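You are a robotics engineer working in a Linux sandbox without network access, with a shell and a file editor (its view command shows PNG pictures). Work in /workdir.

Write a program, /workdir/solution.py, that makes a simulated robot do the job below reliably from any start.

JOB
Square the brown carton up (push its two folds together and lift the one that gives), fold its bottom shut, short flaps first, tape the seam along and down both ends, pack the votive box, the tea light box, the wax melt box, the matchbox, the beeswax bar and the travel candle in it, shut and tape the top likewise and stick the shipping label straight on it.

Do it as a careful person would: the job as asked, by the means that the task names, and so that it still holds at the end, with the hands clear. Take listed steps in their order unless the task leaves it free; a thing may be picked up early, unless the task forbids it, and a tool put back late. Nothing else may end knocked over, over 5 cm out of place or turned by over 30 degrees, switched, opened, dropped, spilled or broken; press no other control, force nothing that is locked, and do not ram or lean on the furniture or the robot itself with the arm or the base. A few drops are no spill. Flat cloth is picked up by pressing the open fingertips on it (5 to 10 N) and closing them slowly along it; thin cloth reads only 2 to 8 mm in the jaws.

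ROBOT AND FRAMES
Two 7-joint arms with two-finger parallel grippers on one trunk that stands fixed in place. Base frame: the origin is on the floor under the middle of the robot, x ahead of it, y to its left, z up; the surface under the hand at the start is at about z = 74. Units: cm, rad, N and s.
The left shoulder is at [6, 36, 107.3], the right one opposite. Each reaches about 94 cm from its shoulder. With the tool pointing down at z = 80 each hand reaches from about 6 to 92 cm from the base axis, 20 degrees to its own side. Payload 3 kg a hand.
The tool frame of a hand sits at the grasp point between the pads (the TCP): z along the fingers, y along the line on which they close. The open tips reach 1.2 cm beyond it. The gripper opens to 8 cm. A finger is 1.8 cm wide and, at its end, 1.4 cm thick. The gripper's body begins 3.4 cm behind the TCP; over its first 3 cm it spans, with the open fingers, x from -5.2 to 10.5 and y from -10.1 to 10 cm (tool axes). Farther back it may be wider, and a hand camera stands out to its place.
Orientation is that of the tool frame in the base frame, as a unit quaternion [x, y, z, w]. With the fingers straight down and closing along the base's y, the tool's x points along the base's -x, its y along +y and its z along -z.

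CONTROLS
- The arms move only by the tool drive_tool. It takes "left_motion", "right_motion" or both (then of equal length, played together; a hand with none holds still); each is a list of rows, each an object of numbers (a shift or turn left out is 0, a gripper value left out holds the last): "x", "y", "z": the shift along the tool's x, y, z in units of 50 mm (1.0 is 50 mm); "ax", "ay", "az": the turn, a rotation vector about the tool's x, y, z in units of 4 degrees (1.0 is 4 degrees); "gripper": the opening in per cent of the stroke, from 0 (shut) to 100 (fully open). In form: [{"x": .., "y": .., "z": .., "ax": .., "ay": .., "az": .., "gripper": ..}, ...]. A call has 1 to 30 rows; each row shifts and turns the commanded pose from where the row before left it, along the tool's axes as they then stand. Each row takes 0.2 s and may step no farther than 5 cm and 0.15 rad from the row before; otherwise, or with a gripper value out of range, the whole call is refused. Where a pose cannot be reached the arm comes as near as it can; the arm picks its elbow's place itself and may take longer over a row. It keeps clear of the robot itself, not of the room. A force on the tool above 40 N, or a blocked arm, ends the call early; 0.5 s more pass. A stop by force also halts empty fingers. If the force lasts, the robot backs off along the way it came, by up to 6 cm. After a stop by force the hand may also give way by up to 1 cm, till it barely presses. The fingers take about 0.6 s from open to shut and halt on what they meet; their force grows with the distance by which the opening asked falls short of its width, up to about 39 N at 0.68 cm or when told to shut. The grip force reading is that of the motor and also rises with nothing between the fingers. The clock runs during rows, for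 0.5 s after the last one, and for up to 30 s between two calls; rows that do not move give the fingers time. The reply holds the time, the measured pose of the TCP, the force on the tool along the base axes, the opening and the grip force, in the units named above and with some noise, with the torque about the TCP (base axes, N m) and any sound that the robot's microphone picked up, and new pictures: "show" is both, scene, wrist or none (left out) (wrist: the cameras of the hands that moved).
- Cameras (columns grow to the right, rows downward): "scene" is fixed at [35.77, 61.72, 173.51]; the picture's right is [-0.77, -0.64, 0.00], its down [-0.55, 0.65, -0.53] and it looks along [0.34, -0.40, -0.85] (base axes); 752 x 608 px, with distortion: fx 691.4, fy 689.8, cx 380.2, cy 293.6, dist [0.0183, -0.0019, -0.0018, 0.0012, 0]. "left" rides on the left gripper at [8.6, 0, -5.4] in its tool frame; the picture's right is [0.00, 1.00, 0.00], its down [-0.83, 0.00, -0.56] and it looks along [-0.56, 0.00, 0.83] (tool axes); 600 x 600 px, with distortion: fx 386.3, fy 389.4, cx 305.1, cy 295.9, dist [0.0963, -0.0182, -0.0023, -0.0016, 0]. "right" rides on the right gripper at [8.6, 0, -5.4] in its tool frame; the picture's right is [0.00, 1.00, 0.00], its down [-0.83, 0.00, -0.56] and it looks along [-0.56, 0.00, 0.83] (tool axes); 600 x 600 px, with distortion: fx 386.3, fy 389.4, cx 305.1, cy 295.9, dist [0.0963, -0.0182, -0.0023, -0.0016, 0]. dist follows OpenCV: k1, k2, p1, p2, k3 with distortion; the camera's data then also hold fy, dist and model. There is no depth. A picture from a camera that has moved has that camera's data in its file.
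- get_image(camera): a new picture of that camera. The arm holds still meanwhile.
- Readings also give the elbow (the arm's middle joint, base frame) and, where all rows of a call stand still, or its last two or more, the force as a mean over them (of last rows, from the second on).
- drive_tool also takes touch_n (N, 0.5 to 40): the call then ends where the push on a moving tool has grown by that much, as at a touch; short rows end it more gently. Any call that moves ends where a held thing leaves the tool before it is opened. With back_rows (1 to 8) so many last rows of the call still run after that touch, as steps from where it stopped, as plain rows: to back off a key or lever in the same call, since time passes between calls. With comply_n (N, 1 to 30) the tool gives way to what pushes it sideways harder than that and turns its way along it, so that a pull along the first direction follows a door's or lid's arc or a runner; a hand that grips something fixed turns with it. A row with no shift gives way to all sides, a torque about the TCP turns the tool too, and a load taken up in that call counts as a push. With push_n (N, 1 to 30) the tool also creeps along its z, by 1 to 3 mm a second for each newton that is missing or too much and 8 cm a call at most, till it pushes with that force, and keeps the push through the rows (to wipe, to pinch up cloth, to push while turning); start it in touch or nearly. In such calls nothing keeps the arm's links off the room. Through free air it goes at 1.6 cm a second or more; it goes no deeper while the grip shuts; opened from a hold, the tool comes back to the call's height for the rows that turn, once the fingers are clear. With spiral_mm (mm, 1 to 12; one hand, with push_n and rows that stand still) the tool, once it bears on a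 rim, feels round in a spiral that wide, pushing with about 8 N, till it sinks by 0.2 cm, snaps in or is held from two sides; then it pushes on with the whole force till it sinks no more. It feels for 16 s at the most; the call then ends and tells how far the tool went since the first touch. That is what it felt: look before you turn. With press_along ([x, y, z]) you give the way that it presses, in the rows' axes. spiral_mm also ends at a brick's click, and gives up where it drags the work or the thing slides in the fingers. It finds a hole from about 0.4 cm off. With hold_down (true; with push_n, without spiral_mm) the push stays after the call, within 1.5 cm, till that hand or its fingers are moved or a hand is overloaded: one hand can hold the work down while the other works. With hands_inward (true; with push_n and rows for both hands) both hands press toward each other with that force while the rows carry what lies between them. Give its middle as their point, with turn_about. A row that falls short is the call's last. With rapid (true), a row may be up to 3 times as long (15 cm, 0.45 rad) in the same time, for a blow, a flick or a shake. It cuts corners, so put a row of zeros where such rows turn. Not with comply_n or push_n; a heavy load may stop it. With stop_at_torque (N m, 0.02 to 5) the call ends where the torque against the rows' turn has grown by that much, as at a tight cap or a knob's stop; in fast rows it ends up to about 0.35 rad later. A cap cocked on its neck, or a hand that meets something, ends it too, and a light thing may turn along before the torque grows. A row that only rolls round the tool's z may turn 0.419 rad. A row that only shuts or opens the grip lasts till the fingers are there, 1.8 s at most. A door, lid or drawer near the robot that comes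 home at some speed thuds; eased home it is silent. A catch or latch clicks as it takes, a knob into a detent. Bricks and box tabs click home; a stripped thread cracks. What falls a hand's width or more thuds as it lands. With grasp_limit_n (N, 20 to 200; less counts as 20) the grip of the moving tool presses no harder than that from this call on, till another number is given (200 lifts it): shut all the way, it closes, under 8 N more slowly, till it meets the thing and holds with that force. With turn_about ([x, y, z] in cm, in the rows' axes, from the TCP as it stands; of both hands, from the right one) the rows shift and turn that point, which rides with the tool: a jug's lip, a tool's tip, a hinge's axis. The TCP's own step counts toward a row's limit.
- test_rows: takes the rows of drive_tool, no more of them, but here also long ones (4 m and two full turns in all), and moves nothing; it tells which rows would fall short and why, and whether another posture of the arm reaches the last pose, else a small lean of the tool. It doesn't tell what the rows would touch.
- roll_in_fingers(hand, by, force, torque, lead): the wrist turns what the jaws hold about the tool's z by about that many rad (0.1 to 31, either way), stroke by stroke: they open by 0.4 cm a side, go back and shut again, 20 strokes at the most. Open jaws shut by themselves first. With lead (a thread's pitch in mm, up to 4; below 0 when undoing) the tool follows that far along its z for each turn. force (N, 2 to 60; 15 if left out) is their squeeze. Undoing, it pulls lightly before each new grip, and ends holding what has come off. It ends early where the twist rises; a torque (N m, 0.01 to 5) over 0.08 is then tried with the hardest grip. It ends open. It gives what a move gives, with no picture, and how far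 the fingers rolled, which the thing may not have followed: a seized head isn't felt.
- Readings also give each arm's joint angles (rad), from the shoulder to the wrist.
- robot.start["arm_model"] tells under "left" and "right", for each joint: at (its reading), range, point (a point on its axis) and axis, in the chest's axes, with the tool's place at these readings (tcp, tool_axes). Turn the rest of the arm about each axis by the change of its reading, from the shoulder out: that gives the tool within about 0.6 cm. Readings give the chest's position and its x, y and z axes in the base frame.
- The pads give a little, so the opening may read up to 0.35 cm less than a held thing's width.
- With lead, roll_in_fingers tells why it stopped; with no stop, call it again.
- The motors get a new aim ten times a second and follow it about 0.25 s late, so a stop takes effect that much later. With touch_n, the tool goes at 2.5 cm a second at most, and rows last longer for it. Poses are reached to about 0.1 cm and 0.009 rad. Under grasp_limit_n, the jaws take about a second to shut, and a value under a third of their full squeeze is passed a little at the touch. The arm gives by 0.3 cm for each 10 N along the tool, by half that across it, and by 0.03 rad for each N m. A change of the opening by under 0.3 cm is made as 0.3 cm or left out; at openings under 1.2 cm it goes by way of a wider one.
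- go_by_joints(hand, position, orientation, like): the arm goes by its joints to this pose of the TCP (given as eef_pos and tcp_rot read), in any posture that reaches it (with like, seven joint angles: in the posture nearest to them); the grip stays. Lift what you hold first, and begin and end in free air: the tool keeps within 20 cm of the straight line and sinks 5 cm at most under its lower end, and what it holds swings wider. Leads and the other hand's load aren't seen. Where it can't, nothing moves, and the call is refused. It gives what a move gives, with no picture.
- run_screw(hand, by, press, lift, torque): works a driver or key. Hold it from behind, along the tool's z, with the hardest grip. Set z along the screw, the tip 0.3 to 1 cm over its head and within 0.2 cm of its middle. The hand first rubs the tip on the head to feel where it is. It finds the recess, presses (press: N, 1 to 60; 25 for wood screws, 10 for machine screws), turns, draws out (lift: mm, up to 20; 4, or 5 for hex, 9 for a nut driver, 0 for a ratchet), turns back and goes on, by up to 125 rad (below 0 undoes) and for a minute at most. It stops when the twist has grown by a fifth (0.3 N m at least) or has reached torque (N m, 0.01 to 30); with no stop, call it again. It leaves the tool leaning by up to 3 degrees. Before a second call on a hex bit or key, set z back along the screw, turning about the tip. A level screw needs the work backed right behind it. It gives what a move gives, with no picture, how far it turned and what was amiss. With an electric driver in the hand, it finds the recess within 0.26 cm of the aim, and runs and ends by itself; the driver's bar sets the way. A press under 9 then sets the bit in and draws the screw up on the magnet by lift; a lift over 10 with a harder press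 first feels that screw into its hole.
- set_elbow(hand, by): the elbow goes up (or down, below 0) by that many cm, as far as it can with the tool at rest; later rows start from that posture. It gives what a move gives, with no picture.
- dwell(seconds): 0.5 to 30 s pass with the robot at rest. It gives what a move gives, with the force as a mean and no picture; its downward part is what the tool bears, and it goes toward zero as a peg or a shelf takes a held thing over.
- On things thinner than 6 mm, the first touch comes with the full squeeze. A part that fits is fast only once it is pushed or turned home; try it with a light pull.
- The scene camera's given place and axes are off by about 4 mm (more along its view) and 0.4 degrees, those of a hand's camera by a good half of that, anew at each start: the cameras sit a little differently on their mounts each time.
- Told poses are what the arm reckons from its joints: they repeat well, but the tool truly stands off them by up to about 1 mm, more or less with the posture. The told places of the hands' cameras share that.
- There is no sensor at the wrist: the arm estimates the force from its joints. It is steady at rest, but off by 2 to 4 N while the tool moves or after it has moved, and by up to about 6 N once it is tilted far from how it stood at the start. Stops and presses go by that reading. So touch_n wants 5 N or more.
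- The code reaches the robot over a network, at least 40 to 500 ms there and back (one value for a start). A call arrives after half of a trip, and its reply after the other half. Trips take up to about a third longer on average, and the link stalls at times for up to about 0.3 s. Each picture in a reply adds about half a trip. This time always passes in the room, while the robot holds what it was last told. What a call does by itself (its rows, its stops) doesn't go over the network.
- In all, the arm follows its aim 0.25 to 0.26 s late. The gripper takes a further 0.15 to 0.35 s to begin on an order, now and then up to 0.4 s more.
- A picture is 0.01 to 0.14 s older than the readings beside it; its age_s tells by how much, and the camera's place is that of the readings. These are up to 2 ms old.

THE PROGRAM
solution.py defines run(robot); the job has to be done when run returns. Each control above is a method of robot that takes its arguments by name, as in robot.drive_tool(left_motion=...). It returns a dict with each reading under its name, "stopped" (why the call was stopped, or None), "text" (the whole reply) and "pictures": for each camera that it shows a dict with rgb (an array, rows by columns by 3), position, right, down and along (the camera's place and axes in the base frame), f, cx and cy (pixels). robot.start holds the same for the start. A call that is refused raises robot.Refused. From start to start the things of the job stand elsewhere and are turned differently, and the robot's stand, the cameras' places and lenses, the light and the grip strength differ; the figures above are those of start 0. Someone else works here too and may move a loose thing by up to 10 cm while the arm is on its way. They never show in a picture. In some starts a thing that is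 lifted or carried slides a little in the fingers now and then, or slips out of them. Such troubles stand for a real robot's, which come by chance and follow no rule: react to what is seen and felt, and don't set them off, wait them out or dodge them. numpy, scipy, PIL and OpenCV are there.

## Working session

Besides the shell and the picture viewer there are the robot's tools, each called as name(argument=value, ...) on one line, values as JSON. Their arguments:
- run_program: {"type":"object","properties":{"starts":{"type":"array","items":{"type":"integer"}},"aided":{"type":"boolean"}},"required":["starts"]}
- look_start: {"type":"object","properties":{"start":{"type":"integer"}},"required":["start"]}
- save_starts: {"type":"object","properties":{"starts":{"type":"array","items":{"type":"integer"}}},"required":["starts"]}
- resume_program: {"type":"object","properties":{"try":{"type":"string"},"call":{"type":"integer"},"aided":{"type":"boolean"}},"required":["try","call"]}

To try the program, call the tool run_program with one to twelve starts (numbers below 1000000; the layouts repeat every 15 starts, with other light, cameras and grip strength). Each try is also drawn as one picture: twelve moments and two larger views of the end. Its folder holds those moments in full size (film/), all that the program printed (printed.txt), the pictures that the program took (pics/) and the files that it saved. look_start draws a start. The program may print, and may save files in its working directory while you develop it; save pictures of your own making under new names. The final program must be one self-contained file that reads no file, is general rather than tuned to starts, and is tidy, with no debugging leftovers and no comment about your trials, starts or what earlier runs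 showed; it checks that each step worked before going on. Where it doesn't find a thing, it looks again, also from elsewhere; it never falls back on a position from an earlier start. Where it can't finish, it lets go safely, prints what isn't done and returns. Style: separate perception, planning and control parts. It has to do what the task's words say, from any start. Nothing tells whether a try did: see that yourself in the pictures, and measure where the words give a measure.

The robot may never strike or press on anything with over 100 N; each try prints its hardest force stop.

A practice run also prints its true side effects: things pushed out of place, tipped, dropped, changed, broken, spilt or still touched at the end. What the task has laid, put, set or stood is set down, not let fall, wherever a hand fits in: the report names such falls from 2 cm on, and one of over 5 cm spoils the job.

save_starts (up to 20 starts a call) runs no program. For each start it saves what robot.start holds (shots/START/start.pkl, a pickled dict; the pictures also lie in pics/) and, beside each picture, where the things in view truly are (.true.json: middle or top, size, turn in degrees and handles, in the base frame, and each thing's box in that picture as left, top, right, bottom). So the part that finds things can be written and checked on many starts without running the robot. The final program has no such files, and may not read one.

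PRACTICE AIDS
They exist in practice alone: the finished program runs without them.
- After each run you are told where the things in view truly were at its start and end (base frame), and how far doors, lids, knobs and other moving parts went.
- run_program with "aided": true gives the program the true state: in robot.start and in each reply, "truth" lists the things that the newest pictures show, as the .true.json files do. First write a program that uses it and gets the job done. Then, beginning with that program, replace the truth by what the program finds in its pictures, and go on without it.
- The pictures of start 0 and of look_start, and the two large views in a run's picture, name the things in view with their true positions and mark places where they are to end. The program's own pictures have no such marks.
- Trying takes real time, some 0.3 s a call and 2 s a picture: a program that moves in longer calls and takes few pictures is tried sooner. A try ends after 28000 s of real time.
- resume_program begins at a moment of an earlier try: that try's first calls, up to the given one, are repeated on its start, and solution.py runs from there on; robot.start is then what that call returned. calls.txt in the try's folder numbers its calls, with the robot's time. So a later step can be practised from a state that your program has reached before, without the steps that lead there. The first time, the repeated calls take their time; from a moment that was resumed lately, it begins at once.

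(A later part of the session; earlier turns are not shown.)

```bash
cd /workdir; cat dev/e_job.py
```

```text
from d_control import *  #D
from b_see import *  #D


# ======================================================================================================================
# The job: look, plan, act, and check each step
# ======================================================================================================================

PARK = {LEFT: Pose([44, 46, 110], DOWN, 8), RIGHT: Pose([44, -36, 110], DOWN, 8)}
GOODS_LOOKS = [((56, 44, 120), (72, 44)), ((58, 22, 116), (78, 22)), ((58, 62, 116), (76, 60)),
               ((70, 46, 114), (78, 36)), ((44, 36, 114), (62, 36)), ((58, 12, 118), (72, -4))]
TOOL_LOOKS = [((56, -26, 120), (74, -26)), ((60, -42, 114), (78, -38)), ((58, -12, 116), (76, -18)), ((48, -34, 114), (68, -30))]


class Job:
    """What is known of the table, and the steps that change it."""

    def __init__(self, robot):
        self.arms = Arms(robot)
        self.white, self.goods, self.packed = {}, {}, []
        self.carton = self.gun = self.label = self.station = None
        self.put_back = None

    # Looking ----------------------------------------------------------------------------------------------------------

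    def view(self, hand):
        reply = self.arms.picture(hand)
        view = View(reply, hand, self.white.get(hand))
        self.white[hand] = view.white
        keep(reply, hand, view)  #D
        return view

    def look(self, hand, eye, target):
        self.arms.rise(106, [hand])
        self.arms.jump(hand, eye_pose(eye, (*target, TABLE)[:3]))
        return self.view(hand)

    def park(self, hand):
        self.arms.rise(106, [hand])
        self.arms.jump(hand, PARK[hand])

    def gun_parts(self):
        return [self.gun.carry(part) for part in GUN_PARTS] if self.gun else []

    def loose_parts(self):
        return self.gun_parts() + [pose.carry(good_shape(name)) for name, pose in self.goods.items()]

    def lookalikes(self):
        """What has a colour like that of card."""
        return self.gun_parts()[1:2] + [pose.carry(good_shape(name)) for name, pose in self.goods.items() if name in (CANDLE, BEESWAX)]

    def note_goods(self, view):
        """Update the places of the goods on the table that this view shows, and give their names."""
        found = find_goods(view, [name for name in SLOTS if name not in self.packed], self.gun_parts() + self.carton_cover())
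        self.goods.update(found)
        return set(found)

    def carton_cover(self):
        return self.carton.parts() if isinstance(self.carton, StandingCarton) else []

    def find_goods(self, names):
        missing = set(names)
        for eye, target in GOODS_LOOKS:
            missing -= self.note_goods(self.look(LEFT, eye, target))
            if not missing:
                return
        for name in missing:
            self.goods.pop(name, None)
        raise Failed(f"the {' and the '.join(sorted(missing))} cannot be found")

    def find_gun(self):
        for eye, target in TOOL_LOOKS:
            gun, quality = fit_gun([self.look(RIGHT, eye, target)], self.gun)
            cmp_flat("red tape gun", gun, quality)  #D
            if quality > 0.55:
                self.gun = gun
                return
        raise Failed("the tape gun cannot be found")

    def find_label(self):
        for eye, target in TOOL_LOOKS:
            label, quality = fit_label(self.look(RIGHT, eye, target))
            cmp_flat("shipping label", label, quality)  #D
            if quality > 0.8:
                return label
        raise Failed("the label cannot be found")

    def find_carton(self, guess, offsets=((-20, 22), (-22, 12), (-8, 28)), hands=HANDS, flat=False):
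        """Fit the carton to views from both sides, and from other places if it does not fit."""
        standing = isinstance(guess, StandingCarton)
        middle = guess.rim.p if standing else guess.middle
        for x, y in offsets:
            views = [self.look(hand, (middle[0] + x, middle[1] + SIDE[hand] * y, max(middle[2] + 23, 112)), middle - 3 * Z) for hand in hands]
            carton, quality = (fit_standing_carton(views, guess, self.lookalikes()) if standing
                               else fit_lying_carton(views, guess, self.lookalikes(), flat))
            cmp_carton(carton, quality, views)  #D
            if quality > 0.5:
                self.carton = carton
                return carton
        raise Failed("the carton is not where or as it should be")

    def confirm_carton(self):
        """From just above the carton: has anybody moved it since it was looked at?"""
        share = agreement([self.view(hand) for hand in HANDS], self.carton.parts(), self.lookalikes())
        say(f"confirm {share:.2f}")  #D
        if share < 0.2:
            raise Failed("the carton has moved")

    # Trying again -----------------------------------------------------------------------------------------------------

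    def let_go(self):
        """Put back what a hand holds, and take both hands clear."""
        for hand in HANDS:
            self.arms.forget_aim(hand)
        put_back, self.put_back = self.put_back, None
        try:
            if put_back:
                put_back()
        except Failed as why:
            print("Could not put a thing back:", why)
        for hand in HANDS:
            if put_back is None or self.arms.jaw(hand) < 1.5:
                self.arms.set_jaw(hand, min(self.arms.jaw(hand) + 1.2, 8))
        self.arms.follow({hand: [self.arms.aim[hand].backed(4)] for hand in HANDS}, step=1)
        self.arms.rise(108)

    def persist(self, step, *arguments, tries=3):
        """Do a step that begins by looking and ends by checking, anew where it fails."""
        for _ in range(tries - 1):
            try:
                return step(*arguments)
            except Failed as why:
                print(f"Trying again: {why}")
                failed(self)  #D
                self.let_go()
        return step(*arguments)

    # The goods --------------------------------------------------------------------------------------------------------

    def pick(self, name, grip):
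        """Hover over the good, look at it once more, and take it."""
        arms, good = self.arms, self.goods[name]
        hover = (good * grip).backed(8).opened(8)
        high = hover.at_height(max(hover.p[2], 99 if self.carton_cover() else 90))
        high = high.shifted(max(0, 2 - spare_reach(LEFT, high)) * unit(SHOULDER[LEFT] - high.p))
        arms.rise(high.p[2], [LEFT])
        arms.swing({LEFT: [high, hover]})
        before = dict(self.goods)
        seen = self.note_goods(self.view(LEFT))
        cmp_flat(name, self.goods[name] if name in seen else None, 0)  #D
        if name not in seen or any(np.linalg.norm(self.goods[n].p - before[n].p) > 2.2 for n in seen & set(before)):
            raise Failed(f"things are not where they were near the {name}")
        turn = 0 if name == CANDLE else wrap(self.goods[name].yaw - good.yaw, 90 if name == VOTIVE else 180)
        self.goods[name] = Pose.level(*self.goods[name].p, good.yaw + turn)
        grasp = self.goods[name] * grip
        self.put_back = lambda: self.drop_off(name, grasp)
        grasp_good(arms, name, grasp)

    def drop_off(self, name, grasp):
        """Take the good that is in the fingers back to where it stood."""
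        if self.arms.jaw(LEFT) > 1.5:
            if np.linalg.norm((self.arms.aim[LEFT].p - grasp.p)[:2]) > 4:
                self.arms.rise(99, [LEFT])
                self.arms.swing({LEFT: [grasp.opened(None).at_height(95)]})
            set_down(self.arms, name, grasp.opened(None))

    def move_good(self, name, grip, place):
        self.pick(name, grip)
        goal = (place * grip).opened(None)
        height = 99 if self.carton_cover() else goal.p[2] + 7
        self.arms.rise(height, [LEFT])
        self.arms.swing({LEFT: [goal.at_height(height)]}, step=3, turn=6)
        set_down(self.arms, name, goal)
        self.put_back, self.goods[name] = None, place
        self.arms.move(LEFT, self.arms.aim[LEFT].backed(6), step=1.5)

    def packing_obstacles(self):
        return cloud(self.carton_cover() or StandingCarton(True, *self.station.p[:2], 0, 90, 0, -58, 0, -58).parts())

    def make_reachable(self, awkward):
        """Move one good, so that those named come nearer to being ready for packing."""
        present, reserved = cloud(self.carton.parts() + self.gun_parts()), self.packing_obstacles()
        if not self.carton_cover():
            reserved = np.vstack([reserved, cloud(self.carton.shifted(4 * self.carton.across).parts())])
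        self.move_good(*plan_fetch(awkward, self.goods, present, reserved))

    def lay_out_goods(self):
        """While the carton is still flat and out of the way, fetch the goods that stand far off or too close together."""
        for _ in range(8):
            awkward = awkward_goods(self.goods, self.packing_obstacles())
            if not awkward:
                return
            try:
                self.make_reachable(awkward)
            except Failed as why:
                print(f"Trying again: {why}")
                failed(self)  #D
                self.let_go()
            self.find_goods(SLOTS)

    def pack_good(self, name):
        arms = self.arms
        for _ in range(4):
            self.find_goods([name])
            merit, grip = packing_grip(name, self.goods[name], np.vstack([self.packing_obstacles(), goods_cloud(self.goods, name)]))
            if merit > 0:
                break
            self.make_reachable([name])
        else:
            raise Failed(f"there is no room to take the {name}")
        self.pick(name, grip)
        goal = (slot_pose(self.carton, name) * grip_on(name, *SLOTS[name][2:])).opened(None)
        arms.rise(99, [LEFT])
        arms.swing({LEFT: [goal.at_height(99)]}, step=3, turn=6)
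        set_down(arms, name, goal)
        self.put_back = None
        self.packed.append(name)
        del self.goods[name]
        if name == TEA:
            push_aside(arms, self.carton.floor)
        arms.shift(LEFT, 4 * Z, step=1)
        arms.rise(101, [LEFT])
        see_packed(self, name)  #D

    def pack(self):
        self.persist(self.flare)
        self.park(RIGHT)
        for name in SLOTS:
            self.persist(self.pack_good, name, tries=4)

    # The carton -------------------------------------------------------------------------------------------------------

    def survey(self):
        views = [self.look(LEFT, *GOODS_LOOKS[0]), self.look(RIGHT, *TOOL_LOOKS[0])]
        self.find_gun()
        self.find_goods(SLOTS)
        guess = find_flat_carton(views) or find_flat_carton([self.look(LEFT, *GOODS_LOOKS[-1])])
        if not guess:
            raise Failed("the carton cannot be found")
        self.find_carton(fit_lying_carton(views, guess, self.lookalikes(), flat=True)[0], flat=True)
        self.station = plan_station(self.gun, cloud(self.gun_parts()))
        self.park(RIGHT)

    def open_up(self):
        carton = self.find_carton(self.carton)
        for _ in range(2):
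            if carton.skew < 6 and plan_lane(carton, cloud(self.loose_parts()))[1] < 0.7:
                by = plan_drag(carton, cloud(self.loose_parts()))
                say(f"drag {by[:2]}")  #D
                drag_flat_carton(self.arms, carton, by)
                carton = self.find_carton(carton.shifted(by))
        if carton.skew < 25:
            lane = plan_lane(carton, cloud(self.loose_parts()))[2]
            self.arms.swing({hand: [pose.shifted(22 * Z), pose.shifted(12 * Z)] for hand, pose in fold_fingers(carton, lane).items()})
            self.confirm_carton()
            by = plan_opening_shift(carton, cloud(self.loose_parts()))
            open_folds(self.arms, carton, fold_fingers(carton, lane), by)
            if self.find_carton(carton.shifted(by, 38)).skew < 25:
                raise Failed("the carton did not open")

    def square(self):
        if self.carton.skew < 25:
            self.persist(self.open_up)
        elif self.find_carton(self.carton).skew < 25:
            raise Failed("the carton has fallen flat")
        if self.carton.skew < 70:
            set_creases(self.arms, self.carton, self.confirm_carton)
            if self.find_carton(self.carton.shifted(0, 83)).skew < 70:
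                raise Failed("the carton does not stay square")

    def stand(self):
        carton = self.find_carton(self.carton)
        self.station = plan_station(self.gun, cloud(self.loose_parts()))
        self.park(LEFT)
        stand_up(self.arms, carton, self.station, self.confirm_carton)
        self.find_carton(StandingCarton(False, *self.station.p[:2], 0, carton.skew, 0, 0, 0, 0))

    def shut(self):
        """Shut the upper end, which the left hand then holds down."""
        carton = self.find_carton(self.carton)
        long = carton.flaps[[LEFT_FLAP, RIGHT_FLAP]]
        if max(long) < 20:
            fold_short_flaps(self.arms, carton, self.confirm_carton)
            carton = self.find_carton(carton.with_flaps(78, long.mean()))
            if min(carton.flaps[[FAR_FLAP, NEAR_FLAP]]) < 45:
                raise Failed("a short flap did not stay down")
        shut_long_flaps(self.arms, carton, self.confirm_carton)
        carton = self.find_carton(carton.with_flaps(90, 90), ((-4, 30), (4, 28), (-10, 32)), [RIGHT])
        if min(carton.flaps[[LEFT_FLAP, RIGHT_FLAP]]) < 70:
            raise Failed("a long flap is not shut")

    def pick_gun(self):
        for _ in range(3):
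            self.find_gun()
            grasp = gun_grasp(self.gun)
            self.arms.swing({RIGHT: [grasp.opened(8).shifted(28 * Z), grasp.opened(8).shifted(13 * Z)]})
            gun, quality = fit_gun([self.view(RIGHT)], self.gun)
            cmp_flat("red tape gun", gun, quality)  #D
            if quality > 0.5 and gun.apart(self.gun) < 2.5:
                self.gun, grasp = gun, gun_grasp(gun)
                take_gun(self.arms, grasp.opened(6))
                return grasp
        raise Failed("the tape gun does not stay where it was seen")

    def shut_and_tape(self):
        self.shut()
        top, grasp = self.carton.top, self.pick_gun()
        self.put_back = lambda: return_gun(self.arms, grasp, top)
        self.arms.move(RIGHT, grasp.shifted(26 * Z), step=2.5)
        Taping(self.arms, top).lay()
        self.put_back = None
        return_gun(self.arms, grasp, top)
        self.arms.shift(LEFT, 4 * Z, step=1)
        if min(self.find_carton(self.carton).flaps[[LEFT_FLAP, RIGHT_FLAP]]) < 72:
            raise Failed("the tape does not hold the flaps")

    def turn_upright(self):
        self.station = plan_station(self.gun, cloud(self.loose_parts()))
        turn_over(self.arms, self.find_carton(self.carton), self.station, self.confirm_carton)
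        self.find_carton(StandingCarton(True, *self.station.p[:2], 0, 90, 0, 0, 0, 0))

    def flare(self):
        carton = self.find_carton(self.carton)
        flare_long_flaps(self.arms, carton, self.confirm_carton)
        if max(self.find_carton(carton.with_flaps(0, -58)).flaps[[LEFT_FLAP, RIGHT_FLAP]]) > -40:
            raise Failed("the long flaps do not stay out of the way")

    def pick_label(self, place):
        arms, label = self.arms, self.find_label()
        pinch = label_pinch(label)
        hover = pinch.shifted(17 * Z - 8 * label.R[:, 0])
        for posture in LABEL_POSTURES:
            arms.jump(RIGHT, hover, posture)
            if arms.reaches(RIGHT, [pinch.shifted(-5 * label.R[:, 0]), pinch, hover, laying_pose(place, 58), laying_pose(place, 14)]):
                break
        seen, quality = fit_label(self.view(RIGHT))
        cmp_flat("shipping label", seen, quality)  #D
        if quality < 0.6 or seen.apart(label) > 2.5:
            raise Failed("the label is not where it was seen")
        take_label(arms, between(label, seen, 0.5))

    def put_label_on(self):
        arms, top = self.arms, self.find_carton(self.carton).top
        place = top * Pose.level(0, -3.5, 0, 0)
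        arms.swing({LEFT: [Pose(top.at(0, 14, 16), tool_axes(-Z, top.R[:, 1]), 8)]})
        hold_left_flap(arms, top)
        self.pick_label(place)
        self.view(RIGHT)  #D
        stick_label(arms, place)
        smooth_label(arms, place)
        arms.shift(LEFT, 4 * Z, step=1)
        self.park(LEFT)
        stuck, quality = fit_label(self.look(RIGHT, place.at(-14, -8, 28), place.p), top.p[2])
        cmp_flat("shipping label", stuck, quality); say(f"label off {top.local(stuck.p).round(1)} {stuck.yaw - top.yaw:.1f}" if stuck else "")  #D
        if quality < 0.6 or stuck.apart(place) > 3:
            raise Failed("the label does not lie straight on the carton")


def run(robot):
    job = Job(robot)
    steps = [("find the things", job.survey, 2),
             ("lay the goods out", job.lay_out_goods, 2),
             ("square the carton up", job.square, 3),
             ("stand it bottom up", job.stand, 3),
             ("shut and tape the bottom", job.shut_and_tape, 3),
             ("turn the carton over", job.turn_upright, 3),
             ("pack the goods", job.pack, 1),
             ("shut and tape the top", job.shut_and_tape, 3),
             ("stick the label on", job.put_label_on, 2)]
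    steps = restore(job, steps)  #D
    for done, (what, step, tries) in enumerate(steps):
        if stage(job, what): return  #D
        try:
            job.persist(step, tries=tries)
        except Failed as why:
            failed(job)  #D
            print(f"Stopped: {why}. Not done: {'; '.join(what for what, _, _ in steps[done:])}.")
            job.let_go()
            return
    job.park(RIGHT)
    print("The carton is packed, taped and labelled.")
```

```bash
cd /workdir; cat dev/a_core.py dev/dbg2.py dev/build.py
```

```text
"""Set up, pack, tape and label a folding carton with two arms.

The file has five parts: geometry, perception, planning, control, and the job that ties them together.
Lengths are in cm, angles in degrees, forces in N.
"""
import math

import cv2
import numpy as np
from scipy.ndimage import map_coordinates
from scipy.optimize import least_squares
from scipy.spatial import cKDTree
from scipy.spatial.transform import Rotation

# ======================================================================================================================
# Geometry
# ======================================================================================================================

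X, Y, Z = np.eye(3)
LEFT, RIGHT = HANDS = "left", "right"
SIDE = {LEFT: 1, RIGHT: -1}
SHOULDER = {LEFT: np.array([6.0, 36.0, 107.3]), RIGHT: np.array([6.0, -36.0, 107.3])}
TABLE, TABLE_EDGE = 74.0, 53.0
TIP = 1.2


class Failed(Exception):
    """A step of the job could not be done."""


class Stopped(Failed):
    """A move ended early."""


def unit(v):
    v = np.asarray(v, float)
    return v / np.linalg.norm(v)


def rot(axis, degrees):
    return Rotation.from_rotvec(unit(axis) * math.radians(degrees)).as_matrix()


def sin(degrees):
    return math.sin(math.radians(degrees))


def cos(degrees):
    return math.cos(math.radians(degrees))


def heading(degrees):
    return np.array([cos(degrees), sin(degrees), 0.0])


def bearing(v):
    return math.degrees(math.atan2(v[1], v[0]))


def wrap(degrees, period=360.0):
    return (degrees + period / 2) % period - period / 2


def ramp(value, start, end):
    return float(np.clip((value - start) / (end - start), 0, 1))


def sweep(start, end, step):
    """Values after `start` up to `end`, no more than `step` apart."""
    return np.linspace(start, end, max(math.ceil(abs(end - start) / step), 1) + 1)[1:]


def tool_axes(fingers, camera):
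    """Tool frame with the fingers along one vector and the camera toward another."""
    z = unit(fingers)
    x = unit(camera - z * (z @ camera))
    return np.column_stack([x, np.cross(z, x), z])


def turn_between(a, b):
    return math.degrees(Rotation.from_matrix(a.T @ b).magnitude())


DOWN = tool_axes(-Z, -X)


class Pose:
    """A place p and an orientation R, optionally with a jaw opening."""

    def __init__(self, p, R, jaw=None):
        self.p, self.R, self.jaw = np.asarray(p, float), R, jaw

    @staticmethod
    def level(x, y, z, yaw):
        return Pose([x, y, z], rot(Z, yaw))

    @staticmethod
    def placing(local, point, R, jaw=None):
        """The pose that has orientation R and puts its own point `local` at `point`."""
        return Pose(np.asarray(point, float) - R @ np.asarray(local, float), R, jaw)

    @property
    def yaw(self):
        return bearing(self.R[:, 0])

    def at(self, *local):
        return self.p + self.R @ np.array(local, float)

    def carry(self, points):
        return self.p + points @ self.R.T

    def local(self, points):
        return (np.asarray(points, float) - self.p) @ self.R

    def shifted(self, by):
        return Pose(self.p + by, self.R, self.jaw)

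    def backed(self, distance):
        return self.shifted(-distance * self.R[:, 2])

    def at_height(self, z):
        return Pose([*self.p[:2], z], self.R, self.jaw)

    def turned(self, axis, degrees, about):
        Q = rot(axis, degrees)
        return Pose(about + Q @ (self.p - about), Q @ self.R, self.jaw)

    def opened(self, jaw):
        return Pose(self.p, self.R, jaw)

    def apart(self, other, lever=10.0):
        """How far a point `lever` from the origin may lie from its place under the other pose."""
        return np.linalg.norm(self.p - other.p) + lever * math.radians(turn_between(self.R, other.R))

    def __mul__(self, other):
        return Pose(self.p + self.R @ other.p, self.R @ other.R, other.jaw)

    def inverse(self):
        return Pose(-self.p @ self.R, self.R.T)


def between(a, b, share):
    spin = Rotation.from_matrix(a.R.T @ b.R).as_rotvec()
    return Pose(a.p + (b.p - a.p) * share, a.R @ Rotation.from_rotvec(spin * share).as_matrix(), b.jaw)


def box(low, high):
    return np.array([[x, y, z] for x in (low[0], high[0]) for y in (low[1], high[1]) for z in (low[2], high[2])], float)


def drum(x, y, radius, low, high):
    return np.array([[x + radius * cos(a), y + radius * sin(a), z] for a in range(0, 360, 15) for z in (low, high)])


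def cloud(parts):
    """Points about a centimetre apart all over the parts, which are boxes or drums."""
    points = [np.zeros((0, 3))]
    for part in parts:
        if len(part) == 8:
            edges = part[[4, 2, 1]] - part[0]
            shares = [np.linspace(0, 1, round(np.linalg.norm(edge)) + 1) for edge in edges]
            points.append(part[0] + np.stack(np.meshgrid(*shares), -1).reshape(-1, 3) @ edges)
        else:
            low, high = part[::2], part[1::2]
            points += [low + share * (high - low) for share in np.linspace(0, 1, 5)]
            points += [high + share * (high.mean(axis=0) - high) for share in (0.25, 0.5, 0.75)]
    return np.vstack(points)


def hand_boxes(jaw):
    """Lower and upper corners of the gripper's parts in the tool frame: body, motor, camera and fingers."""
    half = jaw / 2
    fingers = np.array([[-0.9, half, -2.4, 0.9, half + 1.4, TIP], [-1.05, half, -3.4, 1.05, half + 2.6, -1.6]])
    return np.vstack([[[-2.9, -10.2, -11, 2.9, 10.2, -3.4], [-5.2, -1.5, -8.2, -2.5, 1.5, -4.5], [7.6, -1.4, -8.4, 11.1, 1.4, -5.1]],
                      fingers, fingers[:, [0, 4, 2, 3, 1, 5]] * [1, -1, 1, 1, -1, 1]]).reshape(-1, 2, 3)


# The carton: inner lengths of its walls, width of its flaps, thickness of its card.
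LONG, SHORT, DEPTH, FLAP, CARD = 22.0, 16.0, 10.2, 8.0, 0.35
FAR_FLAP, LEFT_FLAP, NEAR_FLAP, RIGHT_FLAP = range(4)


def tube_parts(skew, upper, lower):
    """Walls and flaps of the carton around its middle, x along the long walls and z along the tube.

    `skew` is the angle between its walls; `upper` and `lower` are the angles of the flaps, 0 open and 90 shut.
    """
    long, short = LONG / 2 * X, SHORT / 2 * heading(skew)
    corners, parts = box((-1, 0, 0), (1, 1, CARD)), []
    for k, (middle, half) in enumerate(((long, short), (short, -long), (-long, -short), (-short, long))):
        inward, crease = np.cross(Z, unit(half)), DEPTH / 2 - (0.4 if k in (FAR_FLAP, NEAR_FLAP) else 0)
        parts.append(middle - crease * Z + corners @ [half, 2 * crease * Z, -inward])
        for up, angle in ((Z, upper[k]), (-Z, lower[k])):
            along, normal = cos(angle) * up + sin(angle) * inward, sin(angle) * up - cos(angle) * inward
            parts.append(middle + crease * up + corners @ [half - 0.15 * unit(half), FLAP * along, normal])
    return parts


class LyingCarton:
    """The tube on its front wall: `hinge` is the middle of that wall's right crease, `axis` runs from bottom to top."""

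    def __init__(self, x, y, yaw, skew):
        self.values, self.skew = [x, y, yaw, skew], skew
        self.hinge, self.axis, self.across = np.array([x, y, TABLE + CARD]), heading(yaw), heading(yaw + 90)

    def fold(self, skew):
        return self.hinge + SHORT * (sin(skew) * Z - cos(skew) * self.across)

    def shifted(self, by, skew=None):
        return LyingCarton(*(self.hinge + by)[:2], self.values[2], self.skew if skew is None else skew)

    @property
    def middle(self):
        return (self.hinge + self.fold(self.skew) + LONG * self.across) / 2

    def parts(self):
        frame = Pose(self.middle, np.column_stack([-self.across, Z, -self.axis]))
        return [frame.carry(part) for part in tube_parts(self.skew, [0] * 4, [0] * 4)]


class StandingCarton:
    """The tube on end, either on its open top flaps or on its shut bottom; x runs along the seam, away from the robot."""

    def __init__(self, upright, x, y, yaw, skew, *flaps):
        self.upright, self.values, self.skew, self.flaps = upright, [x, y, yaw, skew, *flaps], skew, np.array(flaps)
        self.rim = Pose.level(x, y, TABLE + DEPTH + (0 if upright else FLAP), yaw)
        self.top, self.floor = self.rim.shifted(CARD * Z), self.rim.at_height(TABLE + 0.4)

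    def with_flaps(self, short, long):
        return StandingCarton(self.upright, *self.values[:4], short, long, short, long)

    def parts(self):
        frame = self.rim.shifted(-DEPTH / 2 * Z)
        return [frame.carry(part) for part in tube_parts(self.skew, self.flaps, [90 * self.upright] * 4)]


TEA, VOTIVE, CANDLE = "tea light box", "votive box", "travel candle"
WAX, MATCHES, BEESWAX = "wax melt box", "matchbox", "beeswax bar"
SIZE = {TEA: (8.2, 4.2, 3.4), VOTIVE: (4.8, 4.8, 4.2), CANDLE: (5.5, 5.5, 3.7),
        WAX: (8.5, 5.0, 2.8), MATCHES: (5.8, 3.8, 1.8), BEESWAX: (6.6, 3.0, 2.2)}


def good_shape(name):
    """A good in its own frame: origin under its middle, x along it."""
    length, width, height = SIZE[name]
    if name == CANDLE:
        return drum(0, 0, width / 2, 0, height)
    return box((-length / 2, -width / 2, 0), (length / 2, width / 2, height))


# The tape gun lies on its side; its x runs from the handle to the roller.
GUN_LEVEL, ROLLER, ROLLER_RADIUS = TABLE + 2.9, np.array([14.2, -5.1, 0.0]), 1.15
GUN_HANDLE, GUN_ROLL = box((-15.3, -2.8, -1.6), (-2.3, -0.6, 1.6)), drum(3.8, 0.9, 5.3, -2.4, 2.4)
GUN_PARTS = [GUN_HANDLE, GUN_ROLL, box((8, -6.3, -2.9), (15.4, -1.5, 2.9))]
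# The label lies on its feeder; its x runs from the free end to the feeder.
LABEL_LEVEL, LABEL_LENGTH, LABEL_WIDTH = TABLE + 7.5, 11.4, 7.6
LABEL = box((-LABEL_LENGTH / 2, -LABEL_WIDTH / 2, -0.02), (LABEL_LENGTH / 2, LABEL_WIDTH / 2, 0))
FEEDER = box((-3.3, -6, -7.5), (8.5, 6, 0))
import os, pickle, sys, traceback
from a_core import *  #D
DBG = dict(calls=0, shots=[], truth={}, resume=None, until=None, line=[], n=0, abort=False)
def say(s, end='; '):
    with open('log.txt', 'a') as f: f.write(s + end)
def count(control): DBG['calls'] += 1
def where(): return '<'.join(f'{t.name}' for t in reversed(traceback.extract_stack()[-7:-2]) if t.name not in ('follow','drive','move','shift','press','travel','swing','persist','run','<module>'))
def note(arms, why):
    if 'changed by as much' not in str(why): say(f"!{DBG['calls']} {where()}: {str(why)[:130]}")
def rep(a, tag=''):
    say(tag + ' ' + ' '.join(f"{h[0].upper()}{a.pose(h).p.round(1).tolist()}F{a.force(h).round().astype(int).tolist()}w{a.jaw(h):.1f}" for h in HANDS).replace(', ', ','))
def tlog(t, tag):
    a = t.arms; r = t.roller()
    say(f"{tag.replace('on the ','')} {r[0]:.1f},{r[2]:.2f} T{a.torque(RIGHT)@t.e2:.1f} Fz{a.force(RIGHT)[2]:.0f}" + (f" w{a.jaw(RIGHT):.1f}" if abs(a.jaw(RIGHT)-2.2) > 0.1 else '') + ' ' + ''.join(s[0] for s in a.sounds))
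def keep(reply, hand, view):
    T = reply.get('truth') or []
    T = {t['name']: t for t in (T['things'] if isinstance(T, dict) else T)}
    DBG['shots'] = DBG['shots'][-1:] + [T]; DBG['n'] = DBG['calls']
    pickle.dump((dict(reply), hand, view.white), open(f"v{DBG['calls']:03d}{hand[0]}.pkl", 'wb'))
def cmp_flat(name, pose, q):
    t = DBG['shots'][-1].get(name); n = name.split()[-1 if name[0] in 'rs' else 0][:3]
    if pose is None: return say(f"{n}@{DBG['n']} unseen")
    if not t: return say(f"{n} q{q:.2f}") if q else None
    e = (pose.p - t['centre'])[:2]; a = 0 if name == CANDLE else wrap(pose.yaw - t['yaw'], 90)
    say(f"{n} e{e[0]:.1f},{e[1]:.1f},{a:.0f}" + (f" q{q:.2f}" if q else ''))
def cmp_carton(c, q, views):
    T = {}
    for s in DBG['shots'][-len(views):]: T.update(s)
    o = f"C@{DBG['n']} q{q:.2f} " + ','.join(f'{v:.1f}' if i < 2 else f'{v:.0f}' for i, v in enumerate(c.values))
    try:
        t = T['brown carton']; w = [s['now'] for n, s in T.items() if n.endswith(('left wall', 'right wall'))]
        th = w[0] if w else 180 - T['brown carton back wall']['now']
        if isinstance(c, LyingCarton):
            e = c.hinge + 11 * c.across - t['centre']; o += f" e{e[0]:.1f},{e[1]:.1f},{wrap(c.values[2]-t['yaw']-90):.0f},{c.skew-th:.0f}"
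        else:
            e1 = heading(wrap(t['yaw'], 180)); f = np.array(t['centre']); e2 = np.cross(Z, e1)
            n = np.sign((c.rim.p - f) @ e2); e = c.rim.p - (f + n * e2 * (0.2 + 8 * sin(th)) + heading(t['yaw']) * 8 * cos(th))
            o += f" e{e[0]:.1f},{e[1]:.1f},{wrap(c.values[2]-t['yaw'],180):.0f} th{th:.0f} " + ''.join(f"{k.split()[2][0]}{s['now']:.0f}" for k, s in sorted(T.items()) if ('top flap' if c.upright else 'bottom flap') in k)
    except Exception: pass
    say(o)
def failed(job):
    e = sys.exc_info()[1]; say(f"\nFAILED@{DBG['calls']} {str(e)[:70]} " + ' '.join([f'{t.name}:{t.lineno}' for t in traceback.extract_tb(e.__traceback__)][1:-1])); rep(job.arms)
    if DBG['abort']: raise SystemExit
def see_packed(job, name):
    job.view(LEFT); t = DBG['shots'][-1].get(name)
    if t: say(f"in {job.carton.floor.local(t['centre']).round(1).tolist()} y{wrap(t['yaw']-job.carton.floor.yaw-90,90):.0f} t{t['tilt']}".replace(', ', ','))
def stage(job, what):
    say(f"\n[{DBG['calls']}] {what.split()[0]}:", end=' ')
    pickle.dump({k: plain(v) for k, v in job.__dict__.items() if k not in ('arms', 'put_back')}, open(f"state{DBG['calls']}.pkl", 'wb'))
    DBG.setdefault('stages', []).append(what); pickle.dump(what, open(f"what{DBG['calls']}.pkl", 'wb'))
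    return DBG['until'] is not None and DBG['until'] in what
def plain(v):
    if isinstance(v, dict): return {k: plain(x) for k, x in v.items()}
    if isinstance(v, Pose): return ('Pose', v.p, v.R)
    if isinstance(v, LyingCarton): return ('LyingCarton', *v.values)
    if isinstance(v, StandingCarton): return ('StandingCarton', v.upright, *v.values)
    return v
def unplain(v):
    if isinstance(v, dict): return {k: unplain(x) for k, x in v.items()}
    return globals()[v[0]](*v[1:]) if isinstance(v, tuple) else v
def restore(job, steps):
    if not DBG['resume']: return steps
    folder, n = DBG['resume']; DBG['calls'] = n
    job.__dict__.update(unplain(pickle.load(open(f'/workdir/runs/{folder}/state{n}.pkl', 'rb'))))
    what = pickle.load(open(f'/workdir/runs/{folder}/what{n}.pkl', 'rb'))
    return steps[[s[0] for s in steps].index(what):]
"""build.py [final] [key=value ...] -> /workdir/solution.py"""
import sys,re,os
os.chdir('/workdir/dev'); final='final' in sys.argv; out=[]
for f in ['a_core','b_see','c_plan']+([] if final else ['dbg2'])+['d_control','e_job']:
    L=[l for l in open(f+'.py').read().split('\n') if not (l.endswith('#D') and (final or l.startswith('from ')))]
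    out.append('\n'.join(L).strip('\n'))
s='\n\n\n'.join(out)+'\n'
if not final: s+=''.join(f"DBG[{a.split('=')[0]!r}] = {a.split('=',1)[1]}\n" for a in sys.argv[1:])
open('/workdir/solution.py','w').write(s); compile(s,'solution','exec'); print(len(s.split('\n')),'lines')
```

```bash
cd /workdir; cat dev/c_plan.py
```

```text
from a_core import *  #D


# ======================================================================================================================
# Planning: reach, clearance, and the poses of the hands in each step
# ======================================================================================================================

def spare_reach(hand, pose):
    """How much farther the arm could stretch at this pose."""
    along = pose.R[:, 2]
    wrist = pose.p - 21.0 * along - SHOULDER[hand]
    return 71.2 - math.hypot(np.linalg.norm(np.cross(wrist, along)) - 8.8, wrist @ along)


def lean(R):
    """Split a tool frame into the swing of its fingers from straight down (a rotation vector) and the camera's heading."""
    axis = np.cross(-Z, R[:, 2])
    swing = axis * math.atan2(np.linalg.norm(axis), -R[2, 2]) / max(np.linalg.norm(axis), 1e-9)
    return swing, bearing(Rotation.from_rotvec(-swing).apply(R[:, 0]))


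def wrist_roll(hand, pose):
    """About how far the last joint stands from the middle of its range, which ends at 164 either way."""
    return wrap(lean(pose.R)[1] - bearing(pose.p - SHOULDER[hand]) - 135 * SIDE[hand])


def plain_posture(hand, pose):
    """Rough joint angles for the pose with the elbow up."""
    turn, roll = bearing(pose.p - SHOULDER[hand]), wrist_roll(hand, pose)
    return [-SIDE[hand] * turn, 0, 0, 126, 0, 57, SIDE[hand] * roll - 45]


def swing_over(hand, start, goal):
    """Waypoints from one pose to another that turn the hand the way its last joint allows."""
    (swing0, camera0), (swing1, _) = lean(start.R), lean(goal.R)
    turn = (wrist_roll(hand, goal) + bearing(goal.p - SHOULDER[hand])
            - wrist_roll(hand, start) - bearing(start.p - SHOULDER[hand]))
    count = int(max(abs(turn), math.degrees(np.linalg.norm(swing1 - swing0))) / 22.4) + 1
    return [Pose(start.p + (goal.p - start.p) * share,
                 Rotation.from_rotvec(swing0 + (swing1 - swing0) * share).as_matrix() @ tool_axes(-Z, heading(camera0 + turn * share)),
                 goal.jaw) for share in np.arange(1, count + 1) / count]


def eye_pose(eye, target):
    """The open hand with its camera at `eye` and the target a little off the picture's middle, clear of the fingers."""
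    sight = unit(np.subtract(target, eye))
    ahead = heading(bearing(sight))
    return Pose.placing([8.6, 0, -5.4], eye, rot(np.cross(Z, ahead), 24) @ tool_axes(sight, -ahead), 8)


def gap(points, others):
    return float(cKDTree(points).query(others)[0].min(initial=99))


def hand_gap(pose, jaw, points):
    """The least distance from the hand's parts to any of the points."""
    boxes, local = hand_boxes(jaw), pose.local(points)
    local = local[np.linalg.norm(local, axis=1) < 20]
    beyond = np.maximum(boxes[:, :1] - local, local - boxes[:, 1:])
    return float((np.linalg.norm(np.maximum(beyond, 0), axis=2) + np.minimum(beyond.max(axis=2), 0)).min(initial=99))


def wrist_gap(hand, pose, points):
    """The least distance from the arm's last two links to any of the points."""
    along, wrist = pose.R[:, 2], pose.at(0, 0, -21)
    inner = wrist + 8.8 * unit(np.cross(along, np.cross(SHOULDER[hand] - wrist, along)))
    return min(float(np.linalg.norm(points - centre, axis=1).min(initial=99)) - radius
               for centre, radius in ((pose.at(0, 0, -14), 5), (wrist, 6), (inner, 7.5)))


def fold_fingers(carton, lane):
    """Both shut hands outside the folds of the nearly flat carton, `lane` along the tube from its middle."""
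    axis, across, low = carton.axis, carton.across, TABLE + TIP + 0.1
    left, right = carton.hinge + lane * axis + (LONG + 1.7) * across, carton.fold(carton.skew) + lane * axis - 1.7 * across
    return {LEFT: Pose([*left[:2], low], tool_axes(-Z, across), 0),
            RIGHT: Pose([*right[:2], max(low + 0.05, right[2] - 0.4)], tool_axes(-Z, -across), 0)}


def plan_lane(carton, obstacles):
    """Where along the folds the fingers have most room: (merit, room, lane)."""
    choices = []
    for lane in np.arange(-3, 3.1, 1.0):
        room = min(min(hand_gap(pose, 0, obstacles), spare_reach(hand, pose), 1.2) for hand, pose in fold_fingers(carton, lane).items())
        choices.append((room - abs(lane) / 15, room, lane))
    return max(choices)


def plan_drag(carton, obstacles):
    """The shift of the flat carton that leaves room for the fingers at both folds."""
    tree, body, choices = cKDTree(obstacles), cloud(carton.parts()), []
    present = tree.query(body)[0].min()
    for by in (left * Y - back * X for back in range(0, 13, 2) for left in range(-4, 5)):
        if carton.hinge[0] + by[0] > 60 or not by[0]:
            free = min(tree.query(body + share * by, distance_upper_bound=2)[0].min() for share in (0.5, 1))
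            choices.append((plan_lane(carton.shifted(by), obstacles)[0] + min(free - min(present, 1), 0) - np.linalg.norm(by) / 40, by))
    return max(choices, key=lambda choice: choice[0])[1]


def brace_pose(carton):
    """The left fingers against the left fold, the hand leaning away from the wall that rises there."""
    corner = carton.hinge + (LONG - 0.4 + 0.5 * ramp(carton.skew, 45, 85)) * carton.across + 0.7 * Z
    return Pose.placing([-0.9, 0, TIP], corner, rot(carton.axis, -28) @ tool_axes(-Z, carton.across), 0)


def hook_pose(carton, skew, sink=0.0):
    """The right hand over the raised fold: one fingertip on the back wall, the other outside the right wall."""
    across, tilt, half = carton.across, 20, 2.0
    fingers, closing = sin(tilt) * across - cos(tilt) * Z, cos(tilt) * across + sin(tilt) * Z
    inner, outer, fold = TIP * fingers + half * closing, TIP * fingers - half * closing, carton.fold(skew)
    height = fold[2] + CARD - sink - inner[2]
    drop = fold[2] - (height + outer[2])
    by_tip = (drop * cos(skew) - CARD) / sin(skew)
    by_pad = (drop + CARD / 2) * sin(tilt) / cos(tilt) - CARD * sin(skew)
    return Pose(fold * [1, 1, 0] + (min(by_tip, by_pad) - outer @ across) * across + height * Z, tool_axes(fingers, -carton.axis), 2 * half)


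def plan_opening_shift(carton, obstacles):
    """Where to slide the half-open carton, so that the right arm can take its fold all the way over."""
    choices = []
    for back in range(0, 11):
        for right in range(2, 15):
            by = -back * X - right * carton.across
            moved = carton.shifted(by, 35)
            room = min(gap(cloud(moved.parts() + moved.shifted(0, 137).parts()), obstacles), hand_gap(brace_pose(moved), 0, obstacles))
            reach = spare_reach(RIGHT, hook_pose(moved, 137))
            if moved.hinge[0] > 60 or not back:
                choices.append((3 * min(room, 1.5) + min(reach, 4) - abs(moved.middle[0] - 67) / 8 - abs(moved.hinge[1] + 5) / 10, by))
    return max(choices, key=lambda choice: choice[0])[1]


GUN_GRASP = Pose(np.array([-4.2, -1.7, 1.3]) - ROLLER, DOWN)


def gun_grasp(gun):
    return Pose(gun.at(*ROLLER), gun.R) * GUN_GRASP


def gun_frame(roller, travel, slope):
    """The gun with its roller at a point, the handle leading and `slope` degrees above level."""
    u, v = -cos(slope) * travel - sin(slope) * Z, -sin(slope) * travel + cos(slope) * Z
    return Pose(roller, np.column_stack([u, v, np.cross(u, v)]))


def plan_station(gun, obstacles):
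    """Where the carton is to stand: within reach of both arms, clear of the goods and of the hand that takes the gun."""
    def merit(spot):
        walls, flared = (cloud(StandingCarton(True, *spot, 0, 90, 0, flap, 0, flap).parts()) for flap in (0, -100))
        reach = spare_reach(RIGHT, gun_frame([spot[0] + LONG / 2 + 4, spot[1], TABLE + 5], -X, 87) * GUN_GRASP)
        return (min(gap(walls, obstacles), hand_gap(gun_grasp(gun), 6, walls), 4) + min(gap(flared, obstacles), 5) / 3
                + min(reach, 1.5) - abs(spot[0] - 63) / 4 - abs(spot[1] - 9) / 8)

    return Pose.level(*max(((x, y) for x in (61, 62, 63) for y in range(4, 15)), key=merit), TABLE, 0)


def on_flap(crease, inward, R, angle, reach):
    """The pose whose shut fingertips touch the outer face of a flap, `reach` from its crease."""
    along, normal = cos(angle) * Z + sin(angle) * inward, sin(angle) * Z - cos(angle) * inward
    bulge = np.abs(normal @ R[:, :2]) @ [0.9, 1.4]
    return Pose.placing([0, 0, TIP], crease + reach * along + (CARD + bulge) * normal, R, 0)


# The goods go into two stacks in the lane that the short flaps leave free, in this order. For each: its place across
# the carton, its height over the floor, the lean of the hand, and how far off the good's middle the hand grips.
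SLOTS = {TEA: (-0.8, 0.0, 25, 2.0), VOTIVE: (3.7, 0.0, 28, 0.0), CANDLE: (-4.2, 3.4, -5, 0.0),
         WAX: (3.2, 4.2, 18, 0.0), MATCHES: (-4.0, 7.1, 0, 0.0), BEESWAX: (3.3, 7.0, 10, 0.0)}


def slot_pose(carton, name):
    return carton.floor * Pose.level(0, *SLOTS[name][:2], 90)


def grip_on(name, tilt, offset=0.0, turn=0.0, roll=0.0):
    """The hand in the frame of a good, opened a little wider: leaning back from its camera by `tilt`, sideways by `roll`."""
    length, width, height = SIZE[name]
    skew = 0 if name == CANDLE else wrap(turn, 90)
    jaw = ((width if abs(wrap(turn, 180)) < 45 else length) + 1.8 * abs(sin(skew))) / cos(skew) + 2.0 + 2 * abs(sin(roll))
    level = max(height - 0.7, TIP * cos(tilt) + 0.9 * abs(sin(tilt)) + (jaw / 2 + 1.4) * abs(sin(roll)) + 0.25)
    return Pose([*(offset * heading(turn - skew))[:2], level], rot(Z, turn) @ rot(X, roll) @ rot(Y, -tilt) @ tool_axes(-Z, X), jaw)


def judge_grip(pose, obstacles):
    """Above zero where the left hand can take this grip; the larger, the more room it has."""
    limits = min(spare_reach(LEFT, pose) - 0.6, (156 - abs(wrist_roll(LEFT, pose))) / 20, 9.2 - pose.jaw, 1.0)
    if limits < -1:
        return limits
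    lowest = pose.carry(np.vstack([box(*corners) for corners in hand_boxes(0)[:3]]))[:, 2].min()
    return min(limits, lowest - TABLE - 0.3, wrist_gap(LEFT, pose, obstacles) - 1,
               *(hand_gap(pose.backed(back), min(pose.jaw, 8), obstacles) - 0.3 for back in (0, 2.5, 5, 8)))


def packing_grip(name, good, obstacles):
    """The grip that takes the good just as it is to be set in the carton, with its merit."""
    grips = [grip_on(name, *SLOTS[name][2:], turn) for turn in range(0, 360, {CANDLE: 15, VOTIVE: 90}.get(name, 180))]
    merit, _, best = max((judge_grip(good * grip, obstacles), -abs(wrist_roll(LEFT, good * grip) + 30), k) for k, grip in enumerate(grips))
    return merit, grips[best]


def fetching_grip(name, good, obstacles):
    """The plainest grip that takes the good at all, with its merit."""
    choices, best = [], (-99, -9, None)
    for turn in range(0, 360, 15 if name == CANDLE else 90):
        end = 1.1 - SIZE[name][0 if turn % 180 == 0 else 1] / 2
        for skew, offset in [(0, 0)] if name == CANDLE else [(s, o) for s in (0, -12, 12, -24, 24) for o in (0, end / 2, end)]:
            choices += [(abs(tilt) / 60 + abs(skew) / 20 + abs(offset) / 5 + abs(roll) / 16, tilt, offset, turn + skew, roll)
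                        for tilt in (0, -10, -20, -27, 10, 20, 30, 40, 50) for roll in (0, -6, 6, -12, 12)]
    for cost, *shape in sorted(choices):
        if 1 - cost < best[0]:
            break
        grip = grip_on(name, *shape)
        merit = judge_grip(good * grip, obstacles)
        best = max(best, (min(merit, 0.3) * 8 - 2.4 + merit - cost, merit, grip), key=lambda choice: choice[0])
    return best[1:]


def goods_cloud(goods, but=None):
    return cloud([pose.carry(good_shape(name)) for name, pose in goods.items() if name != but])


def awkward_goods(goods, fixed):
    """Those that cannot be taken for packing when their turn comes."""
    names = [name for name in SLOTS if name in goods]
    return [name for k, name in enumerate(names)
            if packing_grip(name, goods[name], np.vstack([fixed, goods_cloud({n: goods[n] for n in names[k + 1:]})]))[0] < 0.3]


def plan_staging(name, goods, grip, fixed):
    """A free place where a good can be set down from this grip and be taken up again for packing."""
    obstacles = np.vstack([fixed, goods_cloud(goods, name)])
    tree, roll = cKDTree(obstacles[:, :2]), wrist_roll(LEFT, goods[name] * grip)
    spots = [(x, y) for x in range(58, 81, 2) for y in range(28, 69, 2)]
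    spots.sort(key=lambda spot: abs(spot[0] - 66) / 12 + abs(spot[1] - 48) / 20 - min(tree.query(spot)[0], 10))
    allowed = set(awkward_goods(goods, fixed)) - {name}
    for room, count in ((0.6, 30), (0.1, 100)):
        for spot in spots[:count]:
            places = [Pose.level(*spot, TABLE, goods[name].yaw + turn) for turn in range(0, 360, 20)]
            for place in sorted(places, key=lambda place: abs(wrist_roll(LEFT, place * grip) - roll)):
                if (judge_grip(place * grip, obstacles) > min(room, 9.1 - grip.jaw) and packing_grip(name, place, obstacles)[0] > room + 0.3
                        and gap(goods_cloud({name: place}), obstacles) > 1.5 and set(awkward_goods({**goods, name: place}, fixed)) <= allowed):
                    return place
    return None


def plan_fetch(awkward, goods, present, reserved):
    """Which good to move, by which grip and where to: an awkward one, or else a neighbour that is in its way."""
    def grip_for(name, without=None):
        return fetching_grip(name, goods[name], np.vstack([present, goods_cloud({n: goods[n] for n in goods if n != without}, name)]))

    choices = [(name, *grip_for(name)) for name in awkward]
    name, merit, _ = max(choices, key=lambda choice: choice[1])
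    if merit < 0.3:
        neighbours = [n for n in goods if n not in awkward and np.linalg.norm(goods[n].p - goods[name].p) < 15]
        choices += [(n, *grip_for(n)) for n in neighbours if grip_for(name, n)[0] > merit + 0.2]
    for name, merit, grip in sorted(choices, key=lambda choice: -choice[1]):
        place = merit > -0.5 and plan_staging(name, goods, grip, np.vstack([present, reserved]))
        if place:
            return name, grip, place
    raise Failed(f"there is no way to take the {awkward[0]}")


# The right hand points nearly level for the label, which it can only with the forearm rolled over: elbow out, or in.
LABEL_POSTURES = [-60, 60, 55, 120, -135, 30, 0], [68, 62, -62, 120, 135, 35, -170]


def label_axes(forward, pitch):
    return tool_axes(cos(pitch) * forward - sin(pitch) * Z, np.cross(forward, Z))


def label_pinch(label):
    """The hand on the label's free end, which it bends up as it shuts."""
    R = label_axes(label.R[:, 0], 40)
    return Pose(label.at(2.85 - LABEL_LENGTH / 2, 0, 0.3) - 1.85 * R[:, 2], R, 4.8)


def laying_pose(place, slope):
    """The hand that holds the label's near end up at a slope, while its far end touches its place."""
    e1, length = place.R[:, 0], 10.35 - 0.6 * ramp(slope, 35, 14) ** 2
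    return Pose(place.at(LABEL_LENGTH / 2 + 0.3, 0, 0) + length * (sin(slope) * Z - cos(slope) * e1), label_axes(e1, 50 + 8 * ramp(slope, 35, 18)))
```

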